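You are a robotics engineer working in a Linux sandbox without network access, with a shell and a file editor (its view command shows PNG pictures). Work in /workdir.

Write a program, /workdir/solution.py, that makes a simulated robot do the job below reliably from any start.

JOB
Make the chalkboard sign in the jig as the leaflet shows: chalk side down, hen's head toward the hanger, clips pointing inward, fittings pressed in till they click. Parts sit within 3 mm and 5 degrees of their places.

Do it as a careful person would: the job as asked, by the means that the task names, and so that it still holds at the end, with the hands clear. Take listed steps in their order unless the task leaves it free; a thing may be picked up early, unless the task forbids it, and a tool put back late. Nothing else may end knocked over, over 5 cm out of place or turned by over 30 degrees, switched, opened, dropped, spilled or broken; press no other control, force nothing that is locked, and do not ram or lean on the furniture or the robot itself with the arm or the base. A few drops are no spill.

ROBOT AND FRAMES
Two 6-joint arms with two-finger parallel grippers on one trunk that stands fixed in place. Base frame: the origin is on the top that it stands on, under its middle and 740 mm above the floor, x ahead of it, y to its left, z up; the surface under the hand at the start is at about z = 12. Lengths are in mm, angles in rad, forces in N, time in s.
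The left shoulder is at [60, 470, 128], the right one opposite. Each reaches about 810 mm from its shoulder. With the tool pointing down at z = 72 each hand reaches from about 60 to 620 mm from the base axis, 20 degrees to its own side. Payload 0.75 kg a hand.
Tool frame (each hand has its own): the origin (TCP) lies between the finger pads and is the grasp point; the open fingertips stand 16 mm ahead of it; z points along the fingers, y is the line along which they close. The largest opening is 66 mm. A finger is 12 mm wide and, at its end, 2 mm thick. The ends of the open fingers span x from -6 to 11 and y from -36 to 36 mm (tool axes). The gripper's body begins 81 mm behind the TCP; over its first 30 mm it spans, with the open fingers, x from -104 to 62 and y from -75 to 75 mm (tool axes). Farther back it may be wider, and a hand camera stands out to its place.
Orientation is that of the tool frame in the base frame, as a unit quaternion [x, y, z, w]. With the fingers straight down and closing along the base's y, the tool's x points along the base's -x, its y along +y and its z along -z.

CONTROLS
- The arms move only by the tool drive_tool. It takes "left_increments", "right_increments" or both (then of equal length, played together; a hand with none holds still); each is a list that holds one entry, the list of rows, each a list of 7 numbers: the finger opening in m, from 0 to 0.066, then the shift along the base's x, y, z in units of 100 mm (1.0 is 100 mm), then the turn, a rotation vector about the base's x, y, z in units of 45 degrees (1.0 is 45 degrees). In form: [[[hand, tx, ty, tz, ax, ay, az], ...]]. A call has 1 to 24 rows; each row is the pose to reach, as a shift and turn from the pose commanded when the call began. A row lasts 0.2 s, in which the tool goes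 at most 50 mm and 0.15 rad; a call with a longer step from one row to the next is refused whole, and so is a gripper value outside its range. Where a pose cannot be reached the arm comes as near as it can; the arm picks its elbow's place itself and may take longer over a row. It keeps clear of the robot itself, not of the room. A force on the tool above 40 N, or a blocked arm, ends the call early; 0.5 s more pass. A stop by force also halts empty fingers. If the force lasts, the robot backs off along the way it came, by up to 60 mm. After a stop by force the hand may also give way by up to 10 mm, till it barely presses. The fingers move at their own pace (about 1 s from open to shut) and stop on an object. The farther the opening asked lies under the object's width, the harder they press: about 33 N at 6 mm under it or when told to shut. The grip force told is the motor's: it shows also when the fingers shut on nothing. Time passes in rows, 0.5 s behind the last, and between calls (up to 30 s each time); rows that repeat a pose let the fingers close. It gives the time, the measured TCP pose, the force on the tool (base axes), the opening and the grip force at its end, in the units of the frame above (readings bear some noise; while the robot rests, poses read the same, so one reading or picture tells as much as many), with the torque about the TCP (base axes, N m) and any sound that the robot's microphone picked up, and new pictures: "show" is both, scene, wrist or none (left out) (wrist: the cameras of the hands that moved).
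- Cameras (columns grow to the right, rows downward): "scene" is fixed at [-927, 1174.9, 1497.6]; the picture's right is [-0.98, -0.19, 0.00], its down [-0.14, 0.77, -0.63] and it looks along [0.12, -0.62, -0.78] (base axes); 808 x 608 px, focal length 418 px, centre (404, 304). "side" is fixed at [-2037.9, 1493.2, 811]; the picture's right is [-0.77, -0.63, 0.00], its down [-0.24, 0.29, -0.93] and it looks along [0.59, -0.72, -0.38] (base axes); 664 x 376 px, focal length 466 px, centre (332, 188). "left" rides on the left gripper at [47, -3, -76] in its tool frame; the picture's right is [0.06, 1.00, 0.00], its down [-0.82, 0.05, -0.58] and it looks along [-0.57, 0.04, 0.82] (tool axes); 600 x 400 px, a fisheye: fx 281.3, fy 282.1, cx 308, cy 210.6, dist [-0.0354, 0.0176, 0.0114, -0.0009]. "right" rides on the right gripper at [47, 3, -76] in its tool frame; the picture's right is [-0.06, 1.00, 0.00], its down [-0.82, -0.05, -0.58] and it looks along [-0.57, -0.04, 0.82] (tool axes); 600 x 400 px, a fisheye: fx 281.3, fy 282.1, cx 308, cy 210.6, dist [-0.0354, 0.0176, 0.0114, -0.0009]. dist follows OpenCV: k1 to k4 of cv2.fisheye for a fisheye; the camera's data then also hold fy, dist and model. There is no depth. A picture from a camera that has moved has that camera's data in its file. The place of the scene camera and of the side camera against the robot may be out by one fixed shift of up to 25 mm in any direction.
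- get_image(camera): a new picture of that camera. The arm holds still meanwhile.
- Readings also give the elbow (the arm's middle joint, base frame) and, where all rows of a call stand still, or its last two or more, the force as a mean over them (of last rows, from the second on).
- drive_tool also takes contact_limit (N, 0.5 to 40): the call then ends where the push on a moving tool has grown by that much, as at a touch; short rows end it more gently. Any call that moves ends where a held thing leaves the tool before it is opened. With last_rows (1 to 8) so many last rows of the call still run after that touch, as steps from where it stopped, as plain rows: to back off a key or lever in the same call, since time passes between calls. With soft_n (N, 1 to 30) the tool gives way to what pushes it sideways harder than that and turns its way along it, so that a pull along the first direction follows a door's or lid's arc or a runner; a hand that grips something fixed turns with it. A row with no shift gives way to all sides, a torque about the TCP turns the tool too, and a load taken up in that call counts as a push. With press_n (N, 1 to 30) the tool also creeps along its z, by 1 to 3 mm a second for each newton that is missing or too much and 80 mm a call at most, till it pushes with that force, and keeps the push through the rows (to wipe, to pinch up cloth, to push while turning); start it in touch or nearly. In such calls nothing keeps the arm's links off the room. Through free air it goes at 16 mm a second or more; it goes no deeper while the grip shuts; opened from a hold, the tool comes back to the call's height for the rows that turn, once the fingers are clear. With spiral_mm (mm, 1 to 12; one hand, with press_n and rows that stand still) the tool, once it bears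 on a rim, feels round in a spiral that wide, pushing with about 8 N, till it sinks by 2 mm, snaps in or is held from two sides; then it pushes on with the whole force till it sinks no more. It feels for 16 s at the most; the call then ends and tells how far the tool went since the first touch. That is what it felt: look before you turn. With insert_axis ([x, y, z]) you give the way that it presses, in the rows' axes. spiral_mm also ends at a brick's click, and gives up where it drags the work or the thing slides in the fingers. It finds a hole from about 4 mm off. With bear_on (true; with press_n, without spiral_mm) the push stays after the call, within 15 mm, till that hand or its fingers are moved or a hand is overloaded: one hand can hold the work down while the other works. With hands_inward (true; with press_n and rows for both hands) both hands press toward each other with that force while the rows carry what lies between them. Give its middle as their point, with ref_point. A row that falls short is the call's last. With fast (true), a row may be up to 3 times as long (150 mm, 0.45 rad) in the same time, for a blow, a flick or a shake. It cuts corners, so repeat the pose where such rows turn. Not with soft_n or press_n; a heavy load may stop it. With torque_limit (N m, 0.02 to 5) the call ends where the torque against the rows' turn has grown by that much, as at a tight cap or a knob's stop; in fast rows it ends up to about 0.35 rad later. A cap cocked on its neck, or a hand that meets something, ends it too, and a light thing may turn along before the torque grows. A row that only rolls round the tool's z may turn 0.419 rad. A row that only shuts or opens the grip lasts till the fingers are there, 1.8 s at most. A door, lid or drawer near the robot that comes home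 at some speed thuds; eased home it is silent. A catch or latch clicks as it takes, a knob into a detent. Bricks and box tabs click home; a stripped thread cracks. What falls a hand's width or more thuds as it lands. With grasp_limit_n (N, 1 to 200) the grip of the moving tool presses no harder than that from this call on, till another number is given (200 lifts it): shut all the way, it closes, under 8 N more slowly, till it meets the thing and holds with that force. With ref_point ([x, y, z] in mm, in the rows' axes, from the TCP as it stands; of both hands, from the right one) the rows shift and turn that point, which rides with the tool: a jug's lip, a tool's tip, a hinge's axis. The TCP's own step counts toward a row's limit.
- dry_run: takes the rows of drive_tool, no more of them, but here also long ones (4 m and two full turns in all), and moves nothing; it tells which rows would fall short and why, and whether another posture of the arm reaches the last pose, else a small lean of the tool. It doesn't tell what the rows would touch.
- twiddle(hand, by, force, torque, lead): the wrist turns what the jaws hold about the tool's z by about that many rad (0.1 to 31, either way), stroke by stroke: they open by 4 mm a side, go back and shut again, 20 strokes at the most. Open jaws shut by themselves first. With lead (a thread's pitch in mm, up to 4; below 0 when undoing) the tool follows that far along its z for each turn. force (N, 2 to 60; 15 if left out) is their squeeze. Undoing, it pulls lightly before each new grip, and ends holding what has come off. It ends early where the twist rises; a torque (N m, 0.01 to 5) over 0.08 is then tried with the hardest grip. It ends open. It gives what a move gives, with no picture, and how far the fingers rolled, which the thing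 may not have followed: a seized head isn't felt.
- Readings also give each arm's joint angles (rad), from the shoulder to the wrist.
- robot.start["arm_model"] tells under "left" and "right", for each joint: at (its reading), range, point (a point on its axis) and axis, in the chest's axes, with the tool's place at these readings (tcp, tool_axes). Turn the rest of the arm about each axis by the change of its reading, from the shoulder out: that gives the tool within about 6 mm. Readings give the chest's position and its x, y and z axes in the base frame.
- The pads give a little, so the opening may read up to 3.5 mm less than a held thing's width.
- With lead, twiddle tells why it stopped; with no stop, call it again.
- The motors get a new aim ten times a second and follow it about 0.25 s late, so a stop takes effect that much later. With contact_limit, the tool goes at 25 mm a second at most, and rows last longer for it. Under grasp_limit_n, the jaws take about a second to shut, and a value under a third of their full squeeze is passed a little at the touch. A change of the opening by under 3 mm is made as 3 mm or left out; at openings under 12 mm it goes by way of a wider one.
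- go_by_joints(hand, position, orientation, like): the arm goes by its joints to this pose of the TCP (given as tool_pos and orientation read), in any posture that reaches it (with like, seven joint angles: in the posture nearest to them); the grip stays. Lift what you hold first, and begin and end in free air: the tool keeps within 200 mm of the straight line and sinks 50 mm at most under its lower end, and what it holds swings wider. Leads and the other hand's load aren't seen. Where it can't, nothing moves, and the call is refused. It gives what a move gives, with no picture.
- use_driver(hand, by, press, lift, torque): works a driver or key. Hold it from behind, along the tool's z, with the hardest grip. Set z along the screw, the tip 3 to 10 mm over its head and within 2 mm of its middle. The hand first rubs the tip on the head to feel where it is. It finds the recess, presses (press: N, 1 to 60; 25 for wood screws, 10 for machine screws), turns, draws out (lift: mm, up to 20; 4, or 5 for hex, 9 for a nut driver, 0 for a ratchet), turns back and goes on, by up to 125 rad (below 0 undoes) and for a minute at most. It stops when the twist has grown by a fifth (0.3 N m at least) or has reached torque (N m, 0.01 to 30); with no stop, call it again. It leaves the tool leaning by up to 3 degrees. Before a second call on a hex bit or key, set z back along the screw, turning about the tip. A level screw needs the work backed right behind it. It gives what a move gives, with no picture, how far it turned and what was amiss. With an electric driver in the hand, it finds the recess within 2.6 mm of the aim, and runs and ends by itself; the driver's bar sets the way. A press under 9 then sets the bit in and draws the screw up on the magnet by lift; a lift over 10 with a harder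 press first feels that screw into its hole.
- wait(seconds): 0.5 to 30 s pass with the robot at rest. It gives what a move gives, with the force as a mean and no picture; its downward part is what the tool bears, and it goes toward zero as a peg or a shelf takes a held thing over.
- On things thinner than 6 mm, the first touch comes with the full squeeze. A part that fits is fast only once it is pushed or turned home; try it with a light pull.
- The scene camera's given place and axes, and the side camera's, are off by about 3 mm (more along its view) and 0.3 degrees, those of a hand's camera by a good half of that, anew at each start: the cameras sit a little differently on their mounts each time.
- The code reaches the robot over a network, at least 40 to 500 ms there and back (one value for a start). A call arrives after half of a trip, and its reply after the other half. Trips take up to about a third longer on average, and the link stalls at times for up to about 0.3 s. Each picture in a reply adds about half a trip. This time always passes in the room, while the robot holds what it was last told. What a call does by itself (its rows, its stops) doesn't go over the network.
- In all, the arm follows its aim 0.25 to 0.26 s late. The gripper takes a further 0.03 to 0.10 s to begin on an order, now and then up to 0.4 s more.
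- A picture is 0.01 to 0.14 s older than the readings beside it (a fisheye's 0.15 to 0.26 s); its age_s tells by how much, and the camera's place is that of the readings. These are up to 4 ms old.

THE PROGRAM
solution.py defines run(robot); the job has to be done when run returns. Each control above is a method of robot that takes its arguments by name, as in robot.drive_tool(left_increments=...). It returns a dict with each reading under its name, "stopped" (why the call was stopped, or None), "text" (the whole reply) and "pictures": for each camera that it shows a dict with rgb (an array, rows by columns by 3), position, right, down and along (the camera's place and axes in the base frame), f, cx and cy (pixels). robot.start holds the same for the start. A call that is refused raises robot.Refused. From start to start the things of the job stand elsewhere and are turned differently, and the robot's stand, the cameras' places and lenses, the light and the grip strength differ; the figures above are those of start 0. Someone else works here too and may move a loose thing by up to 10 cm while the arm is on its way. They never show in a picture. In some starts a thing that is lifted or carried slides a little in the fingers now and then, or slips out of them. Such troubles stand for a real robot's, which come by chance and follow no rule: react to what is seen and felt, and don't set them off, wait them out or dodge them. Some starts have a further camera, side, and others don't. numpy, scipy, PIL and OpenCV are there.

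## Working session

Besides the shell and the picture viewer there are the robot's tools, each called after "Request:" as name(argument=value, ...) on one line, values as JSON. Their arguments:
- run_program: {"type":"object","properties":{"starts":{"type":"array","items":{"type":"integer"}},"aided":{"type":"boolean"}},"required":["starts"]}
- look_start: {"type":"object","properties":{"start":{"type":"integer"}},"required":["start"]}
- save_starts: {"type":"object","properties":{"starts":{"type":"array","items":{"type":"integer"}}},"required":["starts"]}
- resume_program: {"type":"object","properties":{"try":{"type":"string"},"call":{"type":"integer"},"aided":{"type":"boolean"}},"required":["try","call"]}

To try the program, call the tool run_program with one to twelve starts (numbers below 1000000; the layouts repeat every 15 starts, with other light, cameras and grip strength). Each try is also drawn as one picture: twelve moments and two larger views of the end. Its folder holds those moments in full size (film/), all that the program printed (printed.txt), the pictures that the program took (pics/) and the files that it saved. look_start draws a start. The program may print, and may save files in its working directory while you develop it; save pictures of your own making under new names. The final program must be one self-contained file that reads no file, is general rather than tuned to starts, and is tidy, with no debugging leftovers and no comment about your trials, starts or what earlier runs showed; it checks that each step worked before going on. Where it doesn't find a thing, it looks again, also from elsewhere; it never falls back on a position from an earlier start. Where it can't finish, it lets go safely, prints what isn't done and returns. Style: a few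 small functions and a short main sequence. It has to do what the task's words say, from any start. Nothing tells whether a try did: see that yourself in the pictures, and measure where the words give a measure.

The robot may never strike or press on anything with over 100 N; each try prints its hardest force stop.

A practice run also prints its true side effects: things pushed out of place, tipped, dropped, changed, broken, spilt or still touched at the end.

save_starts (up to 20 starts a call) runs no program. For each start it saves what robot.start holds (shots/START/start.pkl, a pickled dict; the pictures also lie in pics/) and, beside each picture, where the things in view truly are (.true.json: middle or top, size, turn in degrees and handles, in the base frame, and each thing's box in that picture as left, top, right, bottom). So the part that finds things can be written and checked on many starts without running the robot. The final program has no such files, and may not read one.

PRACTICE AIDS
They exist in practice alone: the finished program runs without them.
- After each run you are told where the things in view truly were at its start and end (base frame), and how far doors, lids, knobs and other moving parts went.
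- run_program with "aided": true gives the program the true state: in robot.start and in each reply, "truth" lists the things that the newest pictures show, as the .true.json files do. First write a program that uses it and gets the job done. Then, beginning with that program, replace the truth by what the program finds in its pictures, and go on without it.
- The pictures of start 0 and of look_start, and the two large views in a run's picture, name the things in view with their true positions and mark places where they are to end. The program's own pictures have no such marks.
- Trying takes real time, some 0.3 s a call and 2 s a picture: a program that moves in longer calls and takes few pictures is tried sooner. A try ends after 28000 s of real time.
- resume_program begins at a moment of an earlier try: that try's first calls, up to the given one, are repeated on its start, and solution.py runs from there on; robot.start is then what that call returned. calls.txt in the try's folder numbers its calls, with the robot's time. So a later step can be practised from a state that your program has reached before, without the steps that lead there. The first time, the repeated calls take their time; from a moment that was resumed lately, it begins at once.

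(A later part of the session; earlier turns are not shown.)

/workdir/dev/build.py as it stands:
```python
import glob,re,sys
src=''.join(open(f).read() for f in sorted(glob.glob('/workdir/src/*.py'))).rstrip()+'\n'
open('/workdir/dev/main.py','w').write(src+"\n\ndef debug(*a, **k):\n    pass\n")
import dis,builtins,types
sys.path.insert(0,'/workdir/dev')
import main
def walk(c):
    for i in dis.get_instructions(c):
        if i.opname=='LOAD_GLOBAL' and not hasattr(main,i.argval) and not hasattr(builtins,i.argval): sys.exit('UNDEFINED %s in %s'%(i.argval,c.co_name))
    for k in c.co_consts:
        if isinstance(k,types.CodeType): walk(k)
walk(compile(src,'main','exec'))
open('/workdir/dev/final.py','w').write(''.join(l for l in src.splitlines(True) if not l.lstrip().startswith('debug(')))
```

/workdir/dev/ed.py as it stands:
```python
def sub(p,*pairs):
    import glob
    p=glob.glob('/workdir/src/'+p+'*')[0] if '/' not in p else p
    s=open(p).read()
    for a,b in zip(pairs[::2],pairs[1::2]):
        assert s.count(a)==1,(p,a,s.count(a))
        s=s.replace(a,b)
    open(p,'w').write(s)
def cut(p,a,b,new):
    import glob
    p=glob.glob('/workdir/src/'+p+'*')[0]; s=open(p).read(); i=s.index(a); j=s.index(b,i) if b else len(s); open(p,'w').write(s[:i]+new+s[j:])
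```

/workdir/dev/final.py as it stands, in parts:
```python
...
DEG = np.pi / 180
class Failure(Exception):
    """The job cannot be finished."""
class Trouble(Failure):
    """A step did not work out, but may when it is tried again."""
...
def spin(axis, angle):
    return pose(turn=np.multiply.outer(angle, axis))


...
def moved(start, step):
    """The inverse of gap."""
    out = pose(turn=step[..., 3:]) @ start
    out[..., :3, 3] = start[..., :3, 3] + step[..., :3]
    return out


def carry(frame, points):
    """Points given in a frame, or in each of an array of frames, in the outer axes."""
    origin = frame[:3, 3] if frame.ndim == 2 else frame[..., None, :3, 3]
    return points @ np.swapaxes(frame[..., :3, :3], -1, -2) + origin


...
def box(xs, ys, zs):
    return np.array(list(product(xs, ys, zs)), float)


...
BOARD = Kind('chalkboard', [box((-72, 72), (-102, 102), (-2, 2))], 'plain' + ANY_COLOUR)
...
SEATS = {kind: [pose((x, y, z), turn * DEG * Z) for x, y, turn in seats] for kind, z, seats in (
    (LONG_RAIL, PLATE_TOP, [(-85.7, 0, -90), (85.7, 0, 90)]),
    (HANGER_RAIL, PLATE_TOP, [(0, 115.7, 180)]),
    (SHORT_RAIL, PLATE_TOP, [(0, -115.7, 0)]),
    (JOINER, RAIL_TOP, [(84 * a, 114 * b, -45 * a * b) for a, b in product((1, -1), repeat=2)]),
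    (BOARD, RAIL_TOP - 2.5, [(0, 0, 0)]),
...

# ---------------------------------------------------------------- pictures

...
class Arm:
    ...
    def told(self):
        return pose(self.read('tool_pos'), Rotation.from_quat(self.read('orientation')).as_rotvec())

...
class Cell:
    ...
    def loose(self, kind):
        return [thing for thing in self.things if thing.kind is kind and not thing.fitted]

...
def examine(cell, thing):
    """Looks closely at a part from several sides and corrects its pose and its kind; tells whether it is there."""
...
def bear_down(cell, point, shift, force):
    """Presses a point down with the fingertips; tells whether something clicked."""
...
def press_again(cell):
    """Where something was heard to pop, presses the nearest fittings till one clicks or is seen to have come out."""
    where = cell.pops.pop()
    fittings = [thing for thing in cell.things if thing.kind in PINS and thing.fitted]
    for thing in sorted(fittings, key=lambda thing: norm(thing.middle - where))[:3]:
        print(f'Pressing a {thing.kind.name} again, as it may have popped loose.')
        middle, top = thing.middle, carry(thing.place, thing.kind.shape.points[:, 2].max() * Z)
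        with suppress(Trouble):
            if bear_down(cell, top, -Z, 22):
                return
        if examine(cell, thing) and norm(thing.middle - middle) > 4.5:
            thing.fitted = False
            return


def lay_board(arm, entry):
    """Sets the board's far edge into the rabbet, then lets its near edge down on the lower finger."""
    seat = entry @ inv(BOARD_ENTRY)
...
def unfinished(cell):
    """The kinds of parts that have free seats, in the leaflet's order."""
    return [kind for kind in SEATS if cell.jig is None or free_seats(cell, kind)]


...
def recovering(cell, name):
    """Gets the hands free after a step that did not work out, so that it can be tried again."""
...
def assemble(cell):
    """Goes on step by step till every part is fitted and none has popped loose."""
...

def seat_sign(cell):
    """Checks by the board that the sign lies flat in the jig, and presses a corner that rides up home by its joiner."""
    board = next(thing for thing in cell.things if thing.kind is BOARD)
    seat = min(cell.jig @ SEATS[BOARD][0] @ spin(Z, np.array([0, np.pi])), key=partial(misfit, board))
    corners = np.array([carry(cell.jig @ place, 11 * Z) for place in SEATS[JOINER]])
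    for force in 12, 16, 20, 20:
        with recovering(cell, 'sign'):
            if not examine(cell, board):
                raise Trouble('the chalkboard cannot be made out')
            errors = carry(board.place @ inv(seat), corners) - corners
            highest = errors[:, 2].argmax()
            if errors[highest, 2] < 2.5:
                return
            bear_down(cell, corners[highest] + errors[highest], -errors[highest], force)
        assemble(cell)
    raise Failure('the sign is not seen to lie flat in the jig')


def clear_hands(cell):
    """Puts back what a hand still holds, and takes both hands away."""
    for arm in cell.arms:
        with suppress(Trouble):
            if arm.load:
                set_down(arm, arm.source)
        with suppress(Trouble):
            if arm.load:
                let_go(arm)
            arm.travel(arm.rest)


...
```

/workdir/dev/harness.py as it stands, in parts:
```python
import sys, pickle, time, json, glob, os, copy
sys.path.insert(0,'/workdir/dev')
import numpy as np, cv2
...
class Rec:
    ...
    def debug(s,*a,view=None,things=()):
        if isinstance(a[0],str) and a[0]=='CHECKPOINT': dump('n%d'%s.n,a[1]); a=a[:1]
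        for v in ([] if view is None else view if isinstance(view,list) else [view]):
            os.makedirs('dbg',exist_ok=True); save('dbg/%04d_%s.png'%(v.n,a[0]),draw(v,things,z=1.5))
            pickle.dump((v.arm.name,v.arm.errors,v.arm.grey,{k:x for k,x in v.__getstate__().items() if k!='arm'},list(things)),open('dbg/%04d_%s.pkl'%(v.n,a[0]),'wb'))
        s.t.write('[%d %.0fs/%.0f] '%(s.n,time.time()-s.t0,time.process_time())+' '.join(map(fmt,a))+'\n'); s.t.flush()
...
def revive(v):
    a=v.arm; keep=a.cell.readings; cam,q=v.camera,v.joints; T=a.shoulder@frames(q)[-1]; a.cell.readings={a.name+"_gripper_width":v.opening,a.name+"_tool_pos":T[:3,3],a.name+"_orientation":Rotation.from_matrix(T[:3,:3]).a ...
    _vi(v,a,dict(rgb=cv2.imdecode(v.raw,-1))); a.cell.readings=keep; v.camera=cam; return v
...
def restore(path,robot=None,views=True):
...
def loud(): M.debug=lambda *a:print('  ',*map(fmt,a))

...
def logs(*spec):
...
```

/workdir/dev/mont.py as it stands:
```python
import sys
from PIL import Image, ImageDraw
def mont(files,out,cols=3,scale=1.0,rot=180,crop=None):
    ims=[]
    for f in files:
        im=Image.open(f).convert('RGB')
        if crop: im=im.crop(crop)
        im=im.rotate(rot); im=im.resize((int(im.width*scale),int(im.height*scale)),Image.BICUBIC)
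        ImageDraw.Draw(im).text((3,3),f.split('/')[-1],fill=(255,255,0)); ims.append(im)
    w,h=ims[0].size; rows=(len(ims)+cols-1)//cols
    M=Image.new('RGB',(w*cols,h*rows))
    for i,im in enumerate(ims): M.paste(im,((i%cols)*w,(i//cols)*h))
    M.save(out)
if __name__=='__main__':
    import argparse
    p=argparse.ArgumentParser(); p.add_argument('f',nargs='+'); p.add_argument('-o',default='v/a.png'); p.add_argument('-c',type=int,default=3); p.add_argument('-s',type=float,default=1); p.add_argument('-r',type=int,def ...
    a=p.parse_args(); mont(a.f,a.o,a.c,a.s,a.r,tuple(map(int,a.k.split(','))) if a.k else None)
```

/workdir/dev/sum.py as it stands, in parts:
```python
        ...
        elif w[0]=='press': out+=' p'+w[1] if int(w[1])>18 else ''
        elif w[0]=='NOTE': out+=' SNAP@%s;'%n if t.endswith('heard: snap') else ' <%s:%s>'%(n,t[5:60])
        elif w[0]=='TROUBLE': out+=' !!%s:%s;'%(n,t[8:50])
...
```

View /workdir/v/a.png

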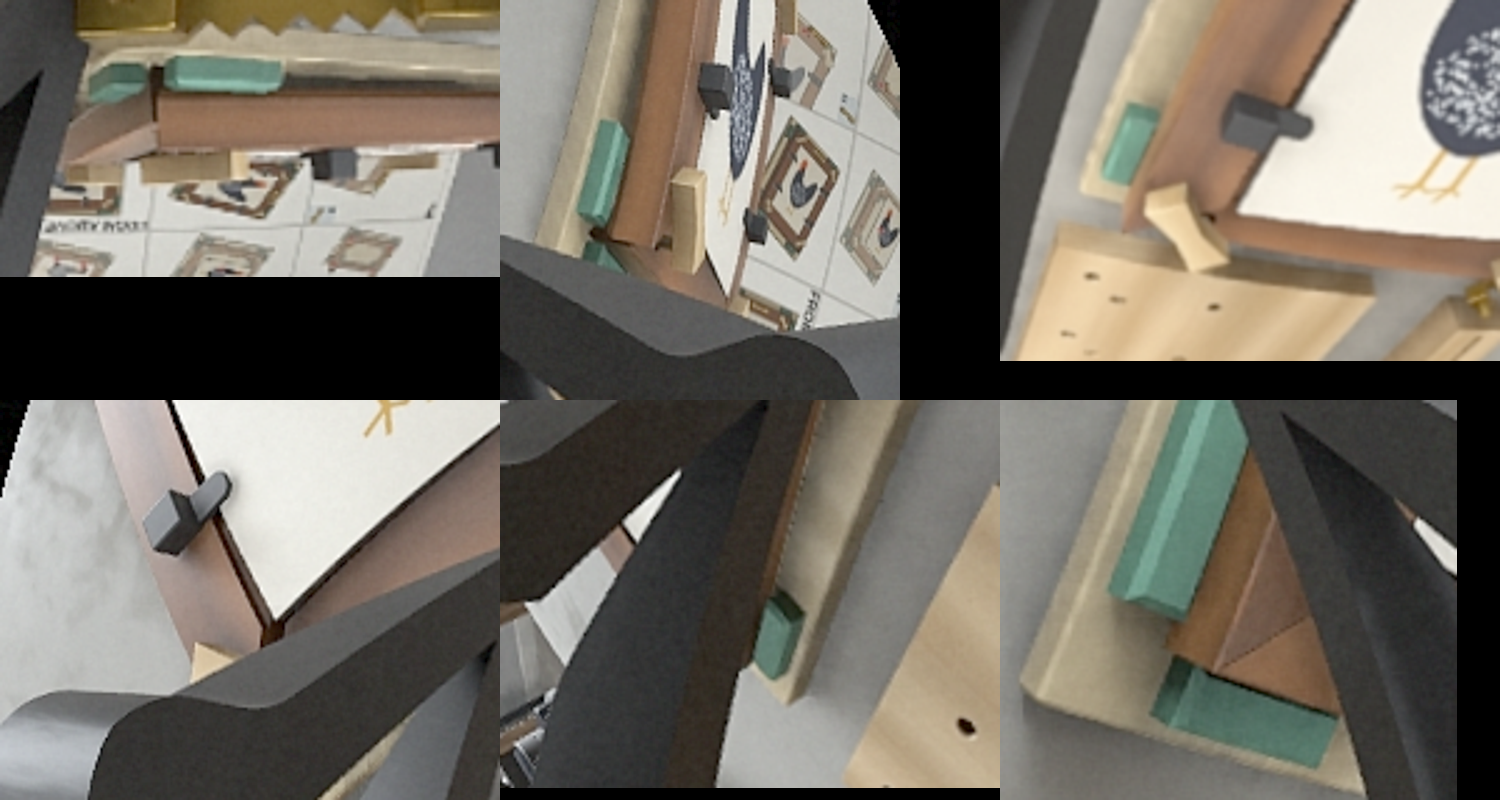

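```bash
cd /workdir && cat > /tmp/e4.py <<'EOF'
import sys; sys.path.insert(0,'/workdir/dev')
from ed import *
cut('j_', 'def seat_sign(cell):', 'def clear_hands(cell):', '''def seat_sign(cell):
    """Checks by the board that the sign lies flat in the jig; presses a raised corner down and refits what pops out."""
    board = next(thing for thing in cell.things if thing.kind is BOARD)
    seat = min(cell.jig @ SEATS[BOARD][0] @ spin(Z, np.array([0, np.pi])), key=partial(misfit, board))
    corners = box((-45, 45), (-80, 80), [2])
    for force in 8, 8, 12, 12:
        with recovering(cell, 'sign'):
            if not examine(cell, board):
                raise Trouble('the chalkboard cannot be made out')
            errors = carry(seat, corners) - carry(board.place, corners)
            debug('sign', *errors)
            highest = errors[:, 2].argmin()
            if errors[highest, 2] > -2:
                return
            print('Pressing the sign down, as a corner has risen.')
            bear_down(cell, carry(board.place, corners[highest]), errors[highest], force)
        assemble(cell)
    raise Failure('the sign is not seen to lie flat in the jig')


''')
sub('j_', '''        print(f'Pressing a {thing.kind.name} again, as it may have popped loose.')
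''', '',
'''            if bear_down(cell, top, -Z, 22):
                return
''', '''            if bear_down(cell, top, -Z, 22):
                return print(f'A {thing.kind.name} popped loose and has clicked in again.')
''',
'''            thing.fitted = False
            return


def lay_board''', '''            thing.fitted = False
            return print(f'A {thing.kind.name} popped out and is to be fitted anew.')
    print('Not sure that all fittings hold: one popped, and none clicked when pressed again.')


def lay_board''')
EOF
python3 /tmp/e4.py && python3 dev/build.py && awk 'length>120' dev/final.py; cat > /tmp/t.py <<'EOF'
import sys; sys.path.insert(0,'/workdir/dev')
from harness import *
from PIL import Image
loud()
class F:
    Refused=KeyError
    def __init__(s,run,sounds):
        s.start=dict(logs((run,9999))[-1]); s.pics=sorted(glob.glob(f'/workdir/runs/{run}/pics/*.png')); s.sounds=sounds; s.n=0
    def drive_tool(s,**kw):
        (k,rows),=kw.items(); h=k.split('_')[0]; row=np.array(rows[0][-1]); T=moved(told(s.start,h),row[1:]*np.repeat([100,45*DEG],3)); s.n+=1
        s.start={**s.start,h+'_tool_pos':T[:3,3],h+'_orientation':Rotation.from_matrix(T[:3,:3]).as_quat(),h+'_gripper_width':row[0]*1000,'text':s.sounds.get(s.n,''),'stopped':None}
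        return s.start
    def get_image(s,camera): return {'pictures':{camera:{'rgb':np.array(Image.open(s.pics[-1]).convert('RGB'))}}}
M.debug=lambda *a,**k:None
for sounds in {6:'heard: snap'},{6:'heard: snap',7:'heard: pop',13:'heard: snap'},{}:
    cell,_=restore('/workdir/runs/046_start62/n867.pkl',F('049_start62',sounds),views=False); cell.pops=[np.array([270,-80,50.])]
    while cell.pops: press_again(cell)
    print(sounds,cell.robot.n,[k.name for k in unfinished(cell)])
cell,_=restore('/workdir/runs/046_start62/n867.pkl',F('049_start62',{5:'heard: snap'}),views=False); cell.pops=[np.array([350,150,50.])]
assemble(cell)
try: seat_sign(cell)
except Failure as f: print(f)
EOF
python3 /tmp/t.py && cp dev/final.py solution.py && cp dev/final.py /tmp/final_B.py && python3 -c "import solution" && grep -c debug solution.py; diff /tmp/final_A.py solution.py
```

```text
A joiner popped loose and has clicked in again.
{6: 'heard: snap'} 8 []
A joiner popped loose and has clicked in again.
A joiner popped loose and has clicked in again.
{6: 'heard: snap', 7: 'heard: pop', 13: 'heard: snap'} 16 []
Not sure that all fittings hold: one popped, and none clicked when pressed again.
{} 35 []
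A hanger popped loose and has clicked in again.
Trying the sign again: the chalkboard cannot be made out.
Trying the sign again: the chalkboard cannot be made out.
Trying the sign again: the chalkboard cannot be made out.
Trying the sign again: the chalkboard cannot be made out.
the sign is not seen to lie flat in the jig
0
569a570,571
>         if 'pop' in self.cell.readings['text']:
>             self.cell.pops.append(self.tool()[:3, 3])
678c680
<         self.robot, self.readings, self.heard = robot, robot.start, ''
---
>         self.robot, self.readings, self.heard, self.pops = robot, robot.start, '', []
1455a1458,1468
> def bear_down(cell, point, shift, force):
>     """Presses a point down with the fingertips; tells whether something clicked."""
>     cell.heard = ''
>     arm = touch(cell, point)
>     arm.push(pose(shift) @ arm.tool(), -force * Z)
>     arm.relax()
>     arm.glide(pose(30 * Z) @ arm.tool(), 6)
>     heard, cell.heard = cell.heard, ''
>     return 'snap' in heard
> 
> 
1583a1597,1611
> def press_again(cell):
>     """Where something was heard to pop, presses the nearest fittings till one clicks or is seen to have come out."""
>     where = cell.pops.pop()
>     fittings = [thing for thing in cell.things if thing.kind in PINS and thing.fitted]
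>     for thing in sorted(fittings, key=lambda thing: norm(thing.middle - where))[:3]:
>         middle, top = thing.middle, carry(thing.place, thing.kind.shape.points[:, 2].max() * Z)
>         with suppress(Trouble):
>             if bear_down(cell, top, -Z, 22):
>                 return print(f'A {thing.kind.name} popped loose and has clicked in again.')
>         if examine(cell, thing) and norm(thing.middle - middle) > 4.5:
>             thing.fitted = False
>             return print(f'A {thing.kind.name} popped out and is to be fitted anew.')
>     print('Not sure that all fittings hold: one popped, and none clicked when pressed again.')
> 
> 
1733a1762,1783
> def next_step(cell):
>     """The name of what has to be seen to next, and the step that does so."""
>     for arm in cell.arms:
>         if arm.load:
>             return arm.load.kind.name, next(arm.errands)
>     if cell.pops:
>         return 'fitting', partial(press_again, cell)
>     kind = unfinished(cell)[0]
>     return kind.name, partial(advance, cell, kind)
> 
> 
> @contextmanager
> def recovering(cell, name):
>     """Gets the hands free after a step that did not work out, so that it can be tried again."""
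>     try:
>         yield
>     except Trouble as trouble:
>         print(f'Trying the {name} again: {trouble}.')
>         with suppress(Trouble):
>             back_off(cell)
> 
> 
1735c1785
<     """Goes on with the first kind of part that is unfinished, till there is none."""
---
>     """Goes on step by step till every part is fitted and none has popped loose."""
1737c1787
<         if not unfinished(cell):
---
>         if not unfinished(cell) and not cell.pops:
1739c1789
<         kind = unfinished(cell)[0]
---
>         name, step = next_step(cell)
1742,1743c1792
<         step = next((next(arm.errands) for arm in cell.arms if arm.load), partial(advance, cell, kind))
<         try:
---
>         with recovering(cell, name):
1745,1749c1794,1813
<         except Trouble as trouble:
<             print(f'Trying the {kind.name} again: {trouble}.')
<             with suppress(Trouble):
<                 back_off(cell)
<     raise Failure(f'a {kind.name} does not go into its place')
---
>     raise Failure(f'a {name} does not go into its place')
> 
> 
> def seat_sign(cell):
>     """Checks by the board that the sign lies flat in the jig; presses a raised corner down and refits what pops out."""
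>     board = next(thing for thing in cell.things if thing.kind is BOARD)
>     seat = min(cell.jig @ SEATS[BOARD][0] @ spin(Z, np.array([0, np.pi])), key=partial(misfit, board))
>     corners = box((-45, 45), (-80, 80), [2])
>     for force in 8, 8, 12, 12:
>         with recovering(cell, 'sign'):
>             if not examine(cell, board):
>                 raise Trouble('the chalkboard cannot be made out')
>             errors = carry(seat, corners) - carry(board.place, corners)
>             highest = errors[:, 2].argmin()
>             if errors[highest, 2] > -2:
>                 return
>             print('Pressing the sign down, as a corner has risen.')
>             bear_down(cell, carry(board.place, corners[highest]), errors[highest], force)
>         assemble(cell)
>     raise Failure('the sign is not seen to lie flat in the jig')
1768a1833
>         seat_sign(cell)
1770c1835,1836
<         print(f"Not finished: {failure}. Still to be fitted: {', '.join(kind.name for kind in unfinished(cell))}.")
---
>         missing = ', '.join(kind.name for kind in unfinished(cell)) or 'nothing'
>         print(f'Not finished: {failure}. Still to be fitted: {missing}.')
```

Request:
run_program(starts=[72,73,74,75,76,77,78,79,80,81])

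```text
start 72: the program ran to its end; ended at 1655 s after 701 calls; force stops 0; side effects: none; picture: runs/051_start72/film.png
truly, at the start (base frame, mm): long rail middle [117.0, 232.0, 11.0], turned -92.0 degrees; short rail middle [214.0, 306.0, 11.0], turned -84.0 degrees; long rail middle [385.0, 358.0, 11.0], turned -91.0 degrees; hanger rail middle [601.0, 358.0, 11.0], turned -142.0 degrees; hen chalkboard middle [475.0, -285.0, 78.0], turned -90.0 degrees; bow tie joiner middle [270.0, -444.0, 11.0], turned -130.0 degrees; bow tie joiner middle [424.0, -344.0, 11.0], turned 30.0 degrees; bow tie joiner middle [393.0, -503.0, 11.0], turned 107.0 degrees; bow tie joiner middle [342.0, -142.0, 15.0], turned -144.0 degrees; retaining clip middle [140.0, 46.0, 7.0], turned -126.0 degrees; retaining clip middle [523.0, -11.0, 7.0], turned -53.0 degrees; retaining clip middle [422.0, -267.0, 7.0], turned -88.0 degrees; retaining clip middle [560.0, -252.0, 7.0], turned 180.0 degrees; picture hanger middle [72.0, -225.0, 11.0], turned 110.0 degrees; leaflet middle [634.0, 30.0, 133.0], turned -90.0 degrees; orange pumpkin slat middle [305.0, -513.0, 78.0], turned 0.0 degrees
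truly, at the end (base frame, mm): long rail middle [264.0, 30.0, 23.0], turned -90.0 degrees; short rail middle [350.0, -86.0, 23.0], turned 0.0 degrees; long rail middle [436.0, 30.0, 23.0], turned 90.0 degrees; hanger rail middle [349.0, 146.0, 23.0], turned 180.0 degrees; hen chalkboard middle [350.0, 31.0, 32.0], turned -90.0 degrees; bow tie joiner middle [434.0, -84.0, 35.0], turned 180.0 degrees; bow tie joiner middle [266.0, -84.0, 35.0], turned 89.0 degrees; bow tie joiner middle [265.0, 144.0, 35.0], turned -1.0 degrees; bow tie joiner middle [434.0, 144.0, 35.0], turned 89.0 degrees; retaining clip middle [274.0, 82.0, 36.0], turned -90.0 degrees; retaining clip middle [426.0, -22.0, 36.0], turned 90.0 degrees; retaining clip middle [426.0, 82.0, 36.0], turned 90.0 degrees; retaining clip middle [274.0, -22.0, 36.0], turned -90.0 degrees; picture hanger middle [349.0, 151.0, 35.0], turned 180.0 degrees; orange pumpkin slat middle [305.0, -513.0, 78.0], turned 0.0 degrees; cream pumpkin slat middle [305.0, -554.0, 78.0], turned 0.0 degrees
Trying the long rail again: the long rail is not where it was.
Trying the clip again: the clip is not where it was.

start 73: the program ran to its end; ended at 1521 s after 636 calls; force stops 0; side effects: none; picture: runs/051_start73/film.png
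truly, at the start (base frame, mm): long rail middle [261.0, 348.0, 11.0], turned -82.0 degrees; short rail middle [140.0, 257.0, 11.0], turned 115.0 degrees; long rail middle [392.0, 404.0, 11.0], turned -103.0 degrees; hanger rail middle [537.0, 423.0, 11.0], turned 95.0 degrees; hen chalkboard middle [475.0, -285.0, 78.0], turned -90.0 degrees; bow tie joiner middle [203.0, -184.0, 9.0], turned -111.0 degrees; bow tie joiner middle [408.0, -481.0, 11.0], turned -91.0 degrees; bow tie joiner middle [171.0, -35.0, 11.0], turned 34.0 degrees; bow tie joiner middle [434.0, -228.0, 11.0], turned -170.0 degrees; retaining clip middle [456.0, -140.0, 7.0], turned 63.0 degrees; retaining clip middle [86.0, -147.0, 7.0], turned 141.0 degrees; retaining clip middle [212.0, -143.0, 7.0], turned -166.0 degrees; picture hanger middle [520.0, -253.0, 11.0], turned -47.0 degrees; leaflet middle [621.0, 62.0, 133.0], turned -93.0 degrees; orange pumpkin slat middle [305.0, -513.0, 78.0], turned 0.0 degrees
truly, at the end (base frame, mm): long rail middle [264.0, 30.0, 23.0], turned -90.0 degrees; short rail middle [350.0, -86.0, 23.0], turned 0.0 degrees; long rail middle [436.0, 30.0, 23.0], turned 90.0 degrees; hanger rail middle [349.0, 146.0, 23.0], turned 180.0 degrees; hen chalkboard middle [349.0, 31.0, 32.0], turned -90.0 degrees; bow tie joiner middle [434.0, -85.0, 35.0], turned 1.0 degrees; bow tie joiner middle [265.0, 144.0, 35.0], turned -179.0 degrees; bow tie joiner middle [434.0, 144.0, 35.0], turned 90.0 degrees; bow tie joiner middle [266.0, -84.0, 35.0], turned -92.0 degrees; retaining clip middle [426.0, -22.0, 36.0], turned 89.0 degrees; retaining clip middle [426.0, 82.0, 36.0], turned 90.0 degrees; retaining clip middle [274.0, 82.0, 36.0], turned -90.0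 degrees; retaining clip middle [274.0, -22.0, 36.0], turned -90.0 degrees; picture hanger middle [349.0, 151.0, 35.0], turned 0.0 degrees; orange pumpkin slat middle [305.0, -513.0, 78.0], turned 0.0 degrees; cream pumpkin slat middle [305.0, -554.0, 78.0], turned 0.0 degrees

start 74: the program ran to its end; ended at 2140 s after 840 calls; force stops 0; side effects: none; picture: runs/051_start74/film.png
truly, at the start (base frame, mm): long rail middle [201.0, 364.0, 11.0], turned -90.0 degrees; short rail middle [74.0, 216.0, 11.0], turned 67.0 degrees; long rail middle [308.0, 370.0, 11.0], turned 80.0 degrees; hanger rail middle [490.0, 381.0, 11.0], turned 133.0 degrees; hen chalkboard middle [425.0, -285.0, 78.0], turned -90.0 degrees; bow tie joiner middle [601.0, -255.0, 11.0], turned 14.0 degrees; bow tie joiner middle [156.0, 61.0, 11.0], turned -134.0 degrees; bow tie joiner middle [373.0, -382.0, 9.0], turned 152.0 degrees; bow tie joiner middle [50.0, -231.0, 11.0], turned -91.0 degrees; retaining clip middle [482.0, -233.0, 7.0], turned 6.0 degrees; retaining clip middle [431.0, -159.0, 7.0], turned -125.0 degrees; retaining clip middle [457.0, -74.0, 7.0], turned -4.0 degrees; picture hanger middle [9.0, -99.0, 11.0], turned 1.0 degrees; orange pumpkin slat middle [255.0, -520.0, 78.0], turned 0.0 degrees; cream pumpkin slat middle [255.0, -554.0, 78.0], turned 0.0 degrees; orange pumpkin slat middle [255.0, -595.0, 78.0], turned 0.0 degrees
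truly, at the end (base frame, mm): long rail middle [214.0, 30.0, 23.0], turned -90.0 degrees; short rail middle [299.0, -86.0, 23.0], turned 0.0 degrees; long rail middle [386.0, 31.0, 23.0], turned 90.0 degrees; hanger rail middle [299.0, 146.0, 23.0], turned -180.0 degrees; hen chalkboard middle [299.0, 31.0, 32.0], turned -90.0 degrees; bow tie joiner middle [216.0, -84.0, 35.0], turned 89.0 degrees; bow tie joiner middle [384.0, 145.0, 35.0], turned -88.0 degrees; bow tie joiner middle [383.0, -84.0, 35.0], turned 180.0 degrees; bow tie joiner middle [215.0, 144.0, 35.0], turned 0.0 degrees; retaining clip middle [376.0, -21.0, 36.0], turned 90.0 degrees; retaining clip middle [224.0, 82.0, 36.0], turned -90.0 degrees; retaining clip middle [376.0, 83.0, 36.0], turned 89.0 degrees; retaining clip middle [224.0, -22.0, 36.0], turned -90.0 degrees; picture hanger middle [299.0, 151.0, 35.0], turned -180.0 degrees; orange pumpkin slat middle [255.0, -520.0, 78.0], turned 0.0 degrees; cream pumpkin slat middle [255.0, -554.0, 78.0], turned 0.0 degrees
Trying the joiner again: the right arm was stopped (stopped in row 8 (right hand): the arm was blocked (hand on something outside); the commanded pose is now the measured one).
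Trying the clip again: the clip is not where it was.

start 75: the program ran to its end; ended at 1890 s after 763 calls; force stops 0; side effects: none; picture: runs/051_start75/film.png
truly, at the start (base frame, mm): long rail middle [203.0, 437.0, 11.0], turned 91.0 degrees; short rail middle [560.0, 490.0, 11.0], turned -105.0 degrees; long rail middle [345.0, 469.0, 11.0], turned -78.0 degrees; hanger rail middle [465.0, 405.0, 11.0], turned -87.0 degrees; hen chalkboard middle [475.0, -185.0, 78.0], turned -90.0 degrees; bow tie joiner middle [168.0, 118.0, 11.0], turned 172.0 degrees; bow tie joiner middle [201.0, -307.0, 11.0], turned 153.0 degrees; bow tie joiner middle [102.0, -245.0, 11.0], turned 71.0 degrees; bow tie joiner middle [393.0, -370.0, 11.0], turned 75.0 degrees; retaining clip middle [170.0, -176.0, 7.0], turned 88.0 degrees; retaining clip middle [427.0, -246.0, 7.0], turned -25.0 degrees; retaining clip middle [425.0, -169.0, 7.0], turned -53.0 degrees; retaining clip middle [600.0, -115.0, 7.0], turned 79.0 degrees; picture hanger middle [491.0, -48.0, 11.0], turned -172.0 degrees; leaflet middle [634.0, 130.0, 133.0], turned -90.0 degrees; orange pumpkin slat middle [305.0, -413.0, 78.0], turned 0.0 degrees
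truly, at the end (base frame, mm): long rail middle [436.0, 130.0, 23.0], turned 90.0 degrees; short rail middle [350.0, 14.0, 23.0], turned 0.0 degrees; long rail middle [264.0, 130.0, 23.0], turned -90.0 degrees; hanger rail middle [349.0, 246.0, 23.0], turned 180.0 degrees; hen chalkboard middle [349.0, 131.0, 32.0], turned -90.0 degrees; bow tie joiner middle [434.0, 244.0, 35.0], turned 90.0 degrees; bow tie joiner middle [434.0, 16.0, 35.0], turned 1.0 degrees; bow tie joiner middle [266.0, 16.0, 35.0], turned -89.0 degrees; bow tie joiner middle [265.0, 244.0, 35.0], turned -178.0 degrees; retaining clip middle [274.0, 78.0, 36.0], turned -90.0 degrees; retaining clip middle [426.0, 182.0, 36.0], turned 90.0 degrees; retaining clip middle [274.0, 182.0, 36.0], turned -91.0 degrees; retaining clip middle [426.0, 78.0, 36.0], turned 89.0 degrees; picture hanger middle [349.0, 251.0, 35.0], turned 0.0 degrees; orange pumpkin slat middle [305.0, -495.0, 78.0], turned 0.0 degrees; cream pumpkin slat middle [305.0, -536.0, 78.0], turned 0.0 degrees
Trying the long rail again: the fingers do not get round the long rail.

start 76: the program ran to its end; ended at 1578 s after 659 calls; force stops 0; side effects: none; picture: runs/051_start76/film.png
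truly, at the start (base frame, mm): long rail middle [172.0, 251.0, 11.0], turned 88.0 degrees; short rail middle [257.0, 324.0, 11.0], turned -102.0 degrees; long rail middle [401.0, 362.0, 11.0], turned -92.0 degrees; hanger rail middle [481.0, 297.0, 11.0], turned 94.0 degrees; hen chalkboard middle [475.0, -285.0, 78.0], turned -90.0 degrees; bow tie joiner middle [429.0, -226.0, 11.0], turned -67.0 degrees; bow tie joiner middle [433.0, -449.0, 11.0], turned 129.0 degrees; bow tie joiner middle [184.0, -20.0, 11.0], turned -64.0 degrees; bow tie joiner middle [599.0, -338.0, 11.0], turned -136.0 degrees; retaining clip middle [276.0, -463.0, 7.0], turned -176.0 degrees; retaining clip middle [108.0, -235.0, 7.0], turned 66.0 degrees; retaining clip middle [109.0, -174.0, 7.0], turned 100.0 degrees; picture hanger middle [420.0, -304.0, 13.0], turned -16.0 degrees; leaflet middle [634.0, 30.0, 133.0], turned -90.0 degrees; orange pumpkin slat middle [305.0, -513.0, 78.0], turned 0.0 degrees; cream pumpkin slat middle [305.0, -554.0, 78.0], turned 0.0 degrees
truly, at the end (base frame, mm): long rail middle [436.0, 29.0, 23.0], turned 90.0 degrees; short rail middle [349.0, -86.0, 23.0], turned 0.0 degrees; long rail middle [264.0, 30.0, 23.0], turned -90.0 degrees; hanger rail middle [349.0, 146.0, 23.0], turned 180.0 degrees; hen chalkboard middle [349.0, 31.0, 32.0], turned -90.0 degrees; bow tie joiner middle [266.0, -84.0, 35.0], turned -90.0 degrees; bow tie joiner middle [265.0, 144.0, 35.0], turned 0.0 degrees; bow tie joiner middle [434.0, 143.0, 35.0], turned 89.0 degrees; bow tie joiner middle [433.0, -85.0, 35.0], turned -1.0 degrees; retaining clip middle [274.0, 82.0, 36.0], turned -90.0 degrees; retaining clip middle [426.0, 81.0, 36.0], turned 89.0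 degrees; retaining clip middle [426.0, -23.0, 36.0], turned 89.0 degrees; retaining clip middle [274.0, -22.0, 36.0], turned -91.0 degrees; picture hanger middle [349.0, 151.0, 35.0], turned 0.0 degrees; orange pumpkin slat middle [305.0, -513.0, 78.0], turned 0.0 degrees; cream pumpkin slat middle [305.0, -554.0, 78.0], turned 0.0 degrees
Trying the short rail again: something is in the way of the left hand.
Trying the short rail again: something is in the way of the left hand.

start 77: the program ran to its end; ended at 1448 s after 621 calls; force stops 0; side effects: none; picture: runs/051_start77/film.png
truly, at the start (base frame, mm): long rail middle [248.0, 367.0, 11.0], turned -88.0 degrees; short rail middle [78.0, 216.0, 11.0], turned 138.0 degrees; long rail middle [344.0, 341.0, 11.0], turned -80.0 degrees; hanger rail middle [593.0, 361.0, 11.0], turned 3.0 degrees; hen chalkboard middle [475.0, -285.0, 78.0], turned -90.0 degrees; bow tie joiner middle [409.0, -146.0, 9.0], turned 127.0 degrees; bow tie joiner middle [322.0, -424.0, 11.0], turned 140.0 degrees; bow tie joiner middle [122.0, -9.0, 11.0], turned 1.0 degrees; bow tie joiner middle [195.0, -282.0, 11.0], turned 35.0 degrees; retaining clip middle [598.0, -183.0, 7.0], turned 127.0 degrees; retaining clip middle [282.0, -136.0, 7.0], turned -65.0 degrees; retaining clip middle [184.0, -44.0, 7.0], turned 42.0 degrees; retaining clip middle [241.0, -449.0, 16.0], turned 3.0 degrees; picture hanger middle [484.0, -150.0, 11.0], turned -132.0 degrees; leaflet middle [619.0, 59.0, 133.0], turned -88.0 degrees; orange pumpkin slat middle [305.0, -513.0, 78.0], turned 0.0 degrees
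truly, at the end (base frame, mm): long rail middle [436.0, 30.0, 23.0], turned 90.0 degrees; short rail middle [349.0, -87.0, 23.0], turned 0.0 degrees; long rail middle [264.0, 30.0, 23.0], turned -90.0 degrees; hanger rail middle [349.0, 146.0, 23.0], turned -180.0 degrees; hen chalkboard middle [350.0, 30.0, 32.0], turned -90.0 degrees; bow tie joiner middle [266.0, -84.0, 35.0], turned 89.0 degrees; bow tie joiner middle [433.0, -85.0, 35.0], turned 180.0 degrees; bow tie joiner middle [434.0, 144.0, 35.0], turned 91.0 degrees; bow tie joiner middle [265.0, 144.0, 35.0], turned -179.0 degrees; retaining clip middle [426.0, -22.0, 36.0], turned 89.0 degrees; retaining clip middle [274.0, -22.0, 36.0], turned -90.0 degrees; retaining clip middle [274.0, 82.0, 36.0], turned -90.0 degrees; retaining clip middle [426.0, 82.0, 36.0], turned 89.0 degrees; picture hanger middle [349.0, 151.0, 35.0], turned 1.0 degrees; orange pumpkin slat middle [305.0, -513.0, 78.0], turned 0.0 degrees; cream pumpkin slat middle [305.0, -554.0, 78.0], turned 0.0 degrees
Trying the short rail again: something is in the way of the left hand.

start 78: the program ran to its end; ended at 1701 s after 652 calls; force stops 0; side effects: none; picture: runs/051_start78/film.png
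truly, at the start (base frame, mm): long rail middle [46.0, 234.0, 11.0], turned 57.0 degrees; short rail middle [237.0, 401.0, 11.0], turned 86.0 degrees; long rail middle [331.0, 379.0, 11.0], turned -89.0 degrees; hanger rail middle [507.0, 340.0, 11.0], turned 12.0 degrees; hen chalkboard middle [425.0, -285.0, 78.0], turned -90.0 degrees; bow tie joiner middle [340.0, -142.0, 15.0], turned -114.0 degrees; bow tie joiner middle [90.0, -300.0, 11.0], turned 42.0 degrees; bow tie joiner middle [132.0, -20.0, 11.0], turned -140.0 degrees; retaining clip middle [366.0, -365.0, 7.0], turned -156.0 degrees; retaining clip middle [155.0, -350.0, 7.0], turned 76.0 degrees; picture hanger middle [64.0, -208.0, 11.0], turned -39.0 degrees; leaflet middle [566.0, 44.0, 133.0], turned -87.0 degrees; orange pumpkin slat middle [255.0, -513.0, 78.0], turned 0.0 degrees; cream pumpkin slat middle [255.0, -554.0, 78.0], turned 0.0 degrees; orange pumpkin slat middle [255.0, -595.0, 78.0], turned 0.0 degrees
truly, at the end (base frame, mm): long rail middle [386.0, 29.0, 23.0], turned 90.0 degrees; short rail middle [299.0, -86.0, 23.0], turned 0.0 degrees; long rail middle [214.0, 30.0, 23.0], turned -90.0 degrees; hanger rail middle [299.0, 146.0, 23.0], turned 180.0 degrees; hen chalkboard middle [299.0, 30.0, 32.0], turned -90.0 degrees; bow tie joiner middle [383.0, -84.0, 35.0], turned 178.0 degrees; bow tie joiner middle [384.0, 143.0, 35.0], turned 90.0 degrees; bow tie joiner middle [215.0, 144.0, 35.0], turned -179.0 degrees; bow tie joiner middle [216.0, -84.0, 35.0], turned 91.0 degrees; retaining clip middle [224.0, 82.0, 36.0], turned -90.0 degrees; retaining clip middle [376.0, 81.0, 36.0], turned 89.0 degrees; retaining clip middle [376.0, -23.0, 36.0], turned 89.0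 degrees; retaining clip middle [224.0, -22.0, 36.0], turned -91.0 degrees; picture hanger middle [299.0, 151.0, 35.0], turned 0.0 degrees; orange pumpkin slat middle [255.0, -513.0, 78.0], turned 0.0 degrees; cream pumpkin slat middle [255.0, -554.0, 78.0], turned 0.0 degrees

start 79: the program ran to its end; ended at 1704 s after 701 calls; force stops 0; side effects: none; picture: runs/051_start79/film.png
truly, at the start (base frame, mm): long rail middle [276.0, 380.0, 11.0], turned 103.0 degrees; short rail middle [77.0, 228.0, 11.0], turned 133.0 degrees; long rail middle [399.0, 380.0, 11.0], turned -90.0 degrees; hanger rail middle [528.0, 387.0, 11.0], turned -67.0 degrees; hen chalkboard middle [475.0, -285.0, 78.0], turned -90.0 degrees; bow tie joiner middle [183.0, -161.0, 11.0], turned 100.0 degrees; bow tie joiner middle [92.0, -86.0, 11.0], turned -69.0 degrees; bow tie joiner middle [407.0, -135.0, 11.0], turned -56.0 degrees; bow tie joiner middle [81.0, -209.0, 11.0], turned -174.0 degrees; retaining clip middle [345.0, -132.0, 7.0], turned -123.0 degrees; retaining clip middle [542.0, -338.0, 7.0], turned 11.0 degrees; retaining clip middle [665.0, -217.0, 7.0], turned -92.0 degrees; retaining clip middle [100.0, -271.0, 7.0], turned 20.0 degrees; picture hanger middle [111.0, -11.0, 11.0], turned -137.0 degrees; leaflet middle [615.0, 43.0, 133.0], turned -90.0 degrees
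truly, at the end (base frame, mm): long rail middle [264.0, 30.0, 23.0], turned -90.0 degrees; short rail middle [350.0, -86.0, 23.0], turned 0.0 degrees; long rail middle [436.0, 30.0, 23.0], turned 90.0 degrees; hanger rail middle [349.0, 146.0, 23.0], turned -180.0 degrees; hen chalkboard middle [349.0, 31.0, 32.0], turned -90.0 degrees; bow tie joiner middle [434.0, 144.0, 35.0], turned 91.0 degrees; bow tie joiner middle [434.0, -84.0, 35.0], turned -179.0 degrees; bow tie joiner middle [266.0, -84.0, 35.0], turned 90.0 degrees; bow tie joiner middle [265.0, 144.0, 35.0], turned 0.0 degrees; retaining clip middle [274.0, -22.0, 36.0], turned -90.0 degrees; retaining clip middle [426.0, -22.0, 36.0], turned 90.0 degrees; retaining clip middle [274.0, 82.0, 36.0], turned -90.0 degrees; retaining clip middle [426.0, 82.0, 36.0], turned 90.0 degrees; picture hanger middle [349.0, 151.0, 35.0], turned 0.0 degrees; orange pumpkin slat middle [305.0, -513.0, 78.0], turned 0.0 degrees; cream pumpkin slat middle [305.0, -554.0, 78.0], turned 0.0 degrees
Trying the short rail again: something is in the way of the left hand.

start 80: the program ran to its end; ended at 1727 s after 709 calls; force stops 0; side effects: none; picture: runs/051_start80/film.png
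truly, at the start (base frame, mm): long rail middle [127.0, 269.0, 11.0], turned -137.0 degrees; short rail middle [306.0, 310.0, 11.0], turned -91.0 degrees; long rail middle [387.0, 356.0, 11.0], turned -95.0 degrees; hanger rail middle [509.0, 378.0, 11.0], turned -81.0 degrees; hen chalkboard middle [475.0, -285.0, 78.0], turned -90.0 degrees; bow tie joiner middle [502.0, 7.0, 9.0], turned -110.0 degrees; bow tie joiner middle [205.0, 62.0, 11.0], turned 154.0 degrees; bow tie joiner middle [551.0, -240.0, 11.0], turned 39.0 degrees; bow tie joiner middle [116.0, 10.0, 11.0], turned 73.0 degrees; retaining clip middle [179.0, -106.0, 7.0], turned 120.0 degrees; retaining clip middle [409.0, -461.0, 7.0], turned 97.0 degrees; retaining clip middle [444.0, -221.0, 8.0], turned -21.0 degrees; retaining clip middle [124.0, -92.0, 7.0], turned -108.0 degrees; picture hanger middle [209.0, -425.0, 11.0], turned -12.0 degrees; leaflet middle [624.0, 28.0, 133.0], turned -92.0 degrees
truly, at the end (base frame, mm): long rail middle [264.0, 31.0, 23.0], turned -90.0 degrees; short rail middle [350.0, -86.0, 23.0], turned 0.0 degrees; long rail middle [436.0, 29.0, 23.0], turned 90.0 degrees; hanger rail middle [349.0, 146.0, 23.0], turned 180.0 degrees; hen chalkboard middle [349.0, 31.0, 32.0], turned -90.0 degrees; bow tie joiner middle [434.0, -84.0, 35.0], turned 179.0 degrees; bow tie joiner middle [266.0, -83.0, 35.0], turned 89.0 degrees; bow tie joiner middle [434.0, 143.0, 35.0], turned 90.0 degrees; bow tie joiner middle [265.0, 144.0, 35.0], turned 180.0 degrees; retaining clip middle [274.0, -21.0, 36.0], turned -90.0 degrees; retaining clip middle [426.0, 81.0, 36.0], turned 90.0 degrees; retaining clip middle [274.0, 83.0, 36.0], turned -90.0 degrees; retaining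 clip middle [426.0, -23.0, 36.0], turned 90.0 degrees; picture hanger middle [349.0, 151.0, 35.0], turned 0.0 degrees; orange pumpkin slat middle [305.0, -513.0, 78.0], turned 0.0 degrees; cream pumpkin slat middle [305.0, -554.0, 78.0], turned 0.0 degrees
Trying the short rail again: something is in the way of the left hand.
Trying the short rail again: something is in the way of the left hand.
Trying the hanger again: the fingers do not get round the hanger.
Trying the hanger again: the fingers do not get round the hanger.
Trying the hanger again: the fingers do not get round the hanger.
Trying the hanger again: the fingers do not get round the hanger.

start 81: the program ran to its end; ended at 3909 s after 1960 calls; force stops 0; side effects: none; picture: runs/051_start81/film.png
truly, at the start (base frame, mm): long rail middle [211.0, 491.0, 11.0], turned -96.0 degrees; short rail middle [300.0, 436.0, 11.0], turned -82.0 degrees; long rail middle [390.0, 439.0, 11.0], turned -88.0 degrees; hanger rail middle [570.0, 495.0, 11.0], turned 123.0 degrees; hen chalkboard middle [475.0, -185.0, 78.0], turned -90.0 degrees; bow tie joiner middle [119.0, 22.0, 11.0], turned -143.0 degrees; bow tie joiner middle [418.0, -223.0, 11.0], turned 0.0 degrees; bow tie joiner middle [424.0, -135.0, 11.0], turned 139.0 degrees; bow tie joiner middle [346.0, -330.0, 7.0], turned 115.0 degrees; retaining clip middle [64.0, -183.0, 7.0], turned -104.0 degrees; retaining clip middle [544.0, -100.0, 7.0], turned 108.0 degrees; retaining clip middle [112.0, -221.0, 7.0], turned 66.0 degrees; retaining clip middle [136.0, -324.0, 7.0], turned 132.0 degrees; picture hanger middle [608.0, -189.0, 11.0], turned 80.0 degrees; leaflet middle [599.0, 152.0, 133.0], turned -87.0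 degrees; orange pumpkin slat middle [305.0, -413.0, 78.0], turned 0.0 degrees
truly, at the end (base frame, mm): long rail middle [201.0, 118.0, 11.0], turned -88.0 degrees; short rail middle [332.0, -14.0, 27.0], turned 20.0 degrees; long rail middle [436.0, 131.0, 23.0], turned 90.0 degrees; hanger rail middle [349.0, 246.0, 23.0], turned 180.0 degrees; hen chalkboard middle [475.0, -185.0, 78.0], turned -90.0 degrees; bow tie joiner middle [433.0, 245.0, 35.0], turned 89.0 degrees; bow tie joiner middle [207.0, 4.0, 23.0], turned 93.0 degrees; bow tie joiner middle [424.0, -135.0, 11.0], turned 139.0 degrees; bow tie joiner middle [146.0, -132.0, 9.0], turned -28.0 degrees; retaining clip middle [64.0, -183.0, 7.0], turned -104.0 degrees; retaining clip middle [544.0, -100.0, 7.0], turned 108.0 degrees; retaining clip middle [112.0, -221.0, 7.0], turned 66.0 degrees; retaining clip middle [136.0, -324.0, 7.0], turned 132.0 degrees; picture hanger middle [608.0, -189.0, 11.0], turned 80.0 degrees; orange pumpkin slat middle [305.0, -495.0, 78.0], turned 0.0 degrees; cream pumpkin slat middle [305.0, -454.0, 78.0], turned 0.0 degrees
Trying the hanger rail again: the hanger rail is not where it was.
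Trying the long rail again: something is in the way of the right hand.
Trying the long rail again: no hand gets there.
Trying the long rail again: no hand gets there.
Not finished: a long rail does not go into its place. Still to be fitted: long rail, hanger rail, joiner, chalkboard, clip, hanger.
```

```bash
cd /workdir && cmp solution.py runs/051_start72/solution.py && echo same && rm -f v/a.png && F=""; for s in 72 73 74 75 76 77 78 79 80; do F="$F runs/051_start$s/pics/$(ls runs/051_start$s/pics | grep png | sort -n | tail -2 | head -1)"; done; for f in $(ls runs/051_start81/pics | grep png | sort -n | tail -3); do F="$F runs/051_start81/pics/$f"; done; python3 dev/mont.py $F -c 4 -s 0.6 -r 0
```

```text
same
```

View /workdir/v/a.png

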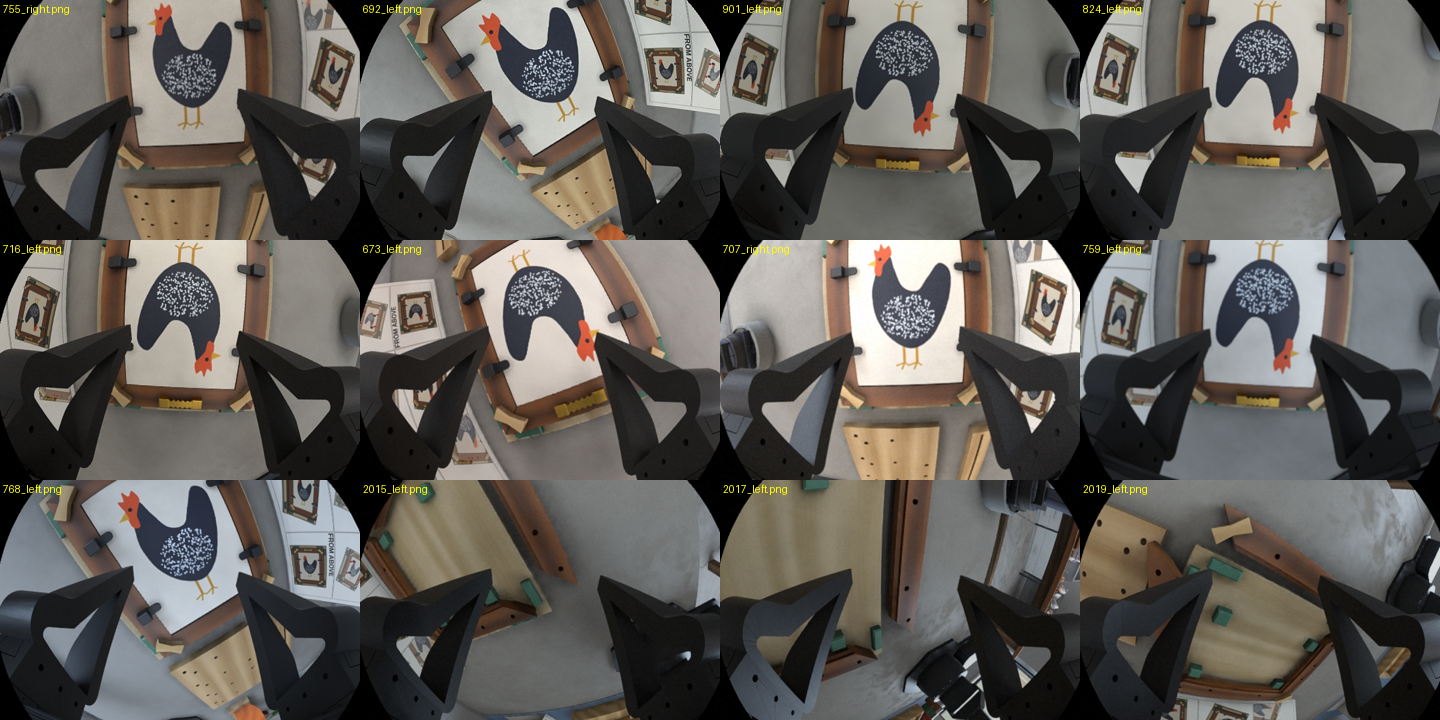

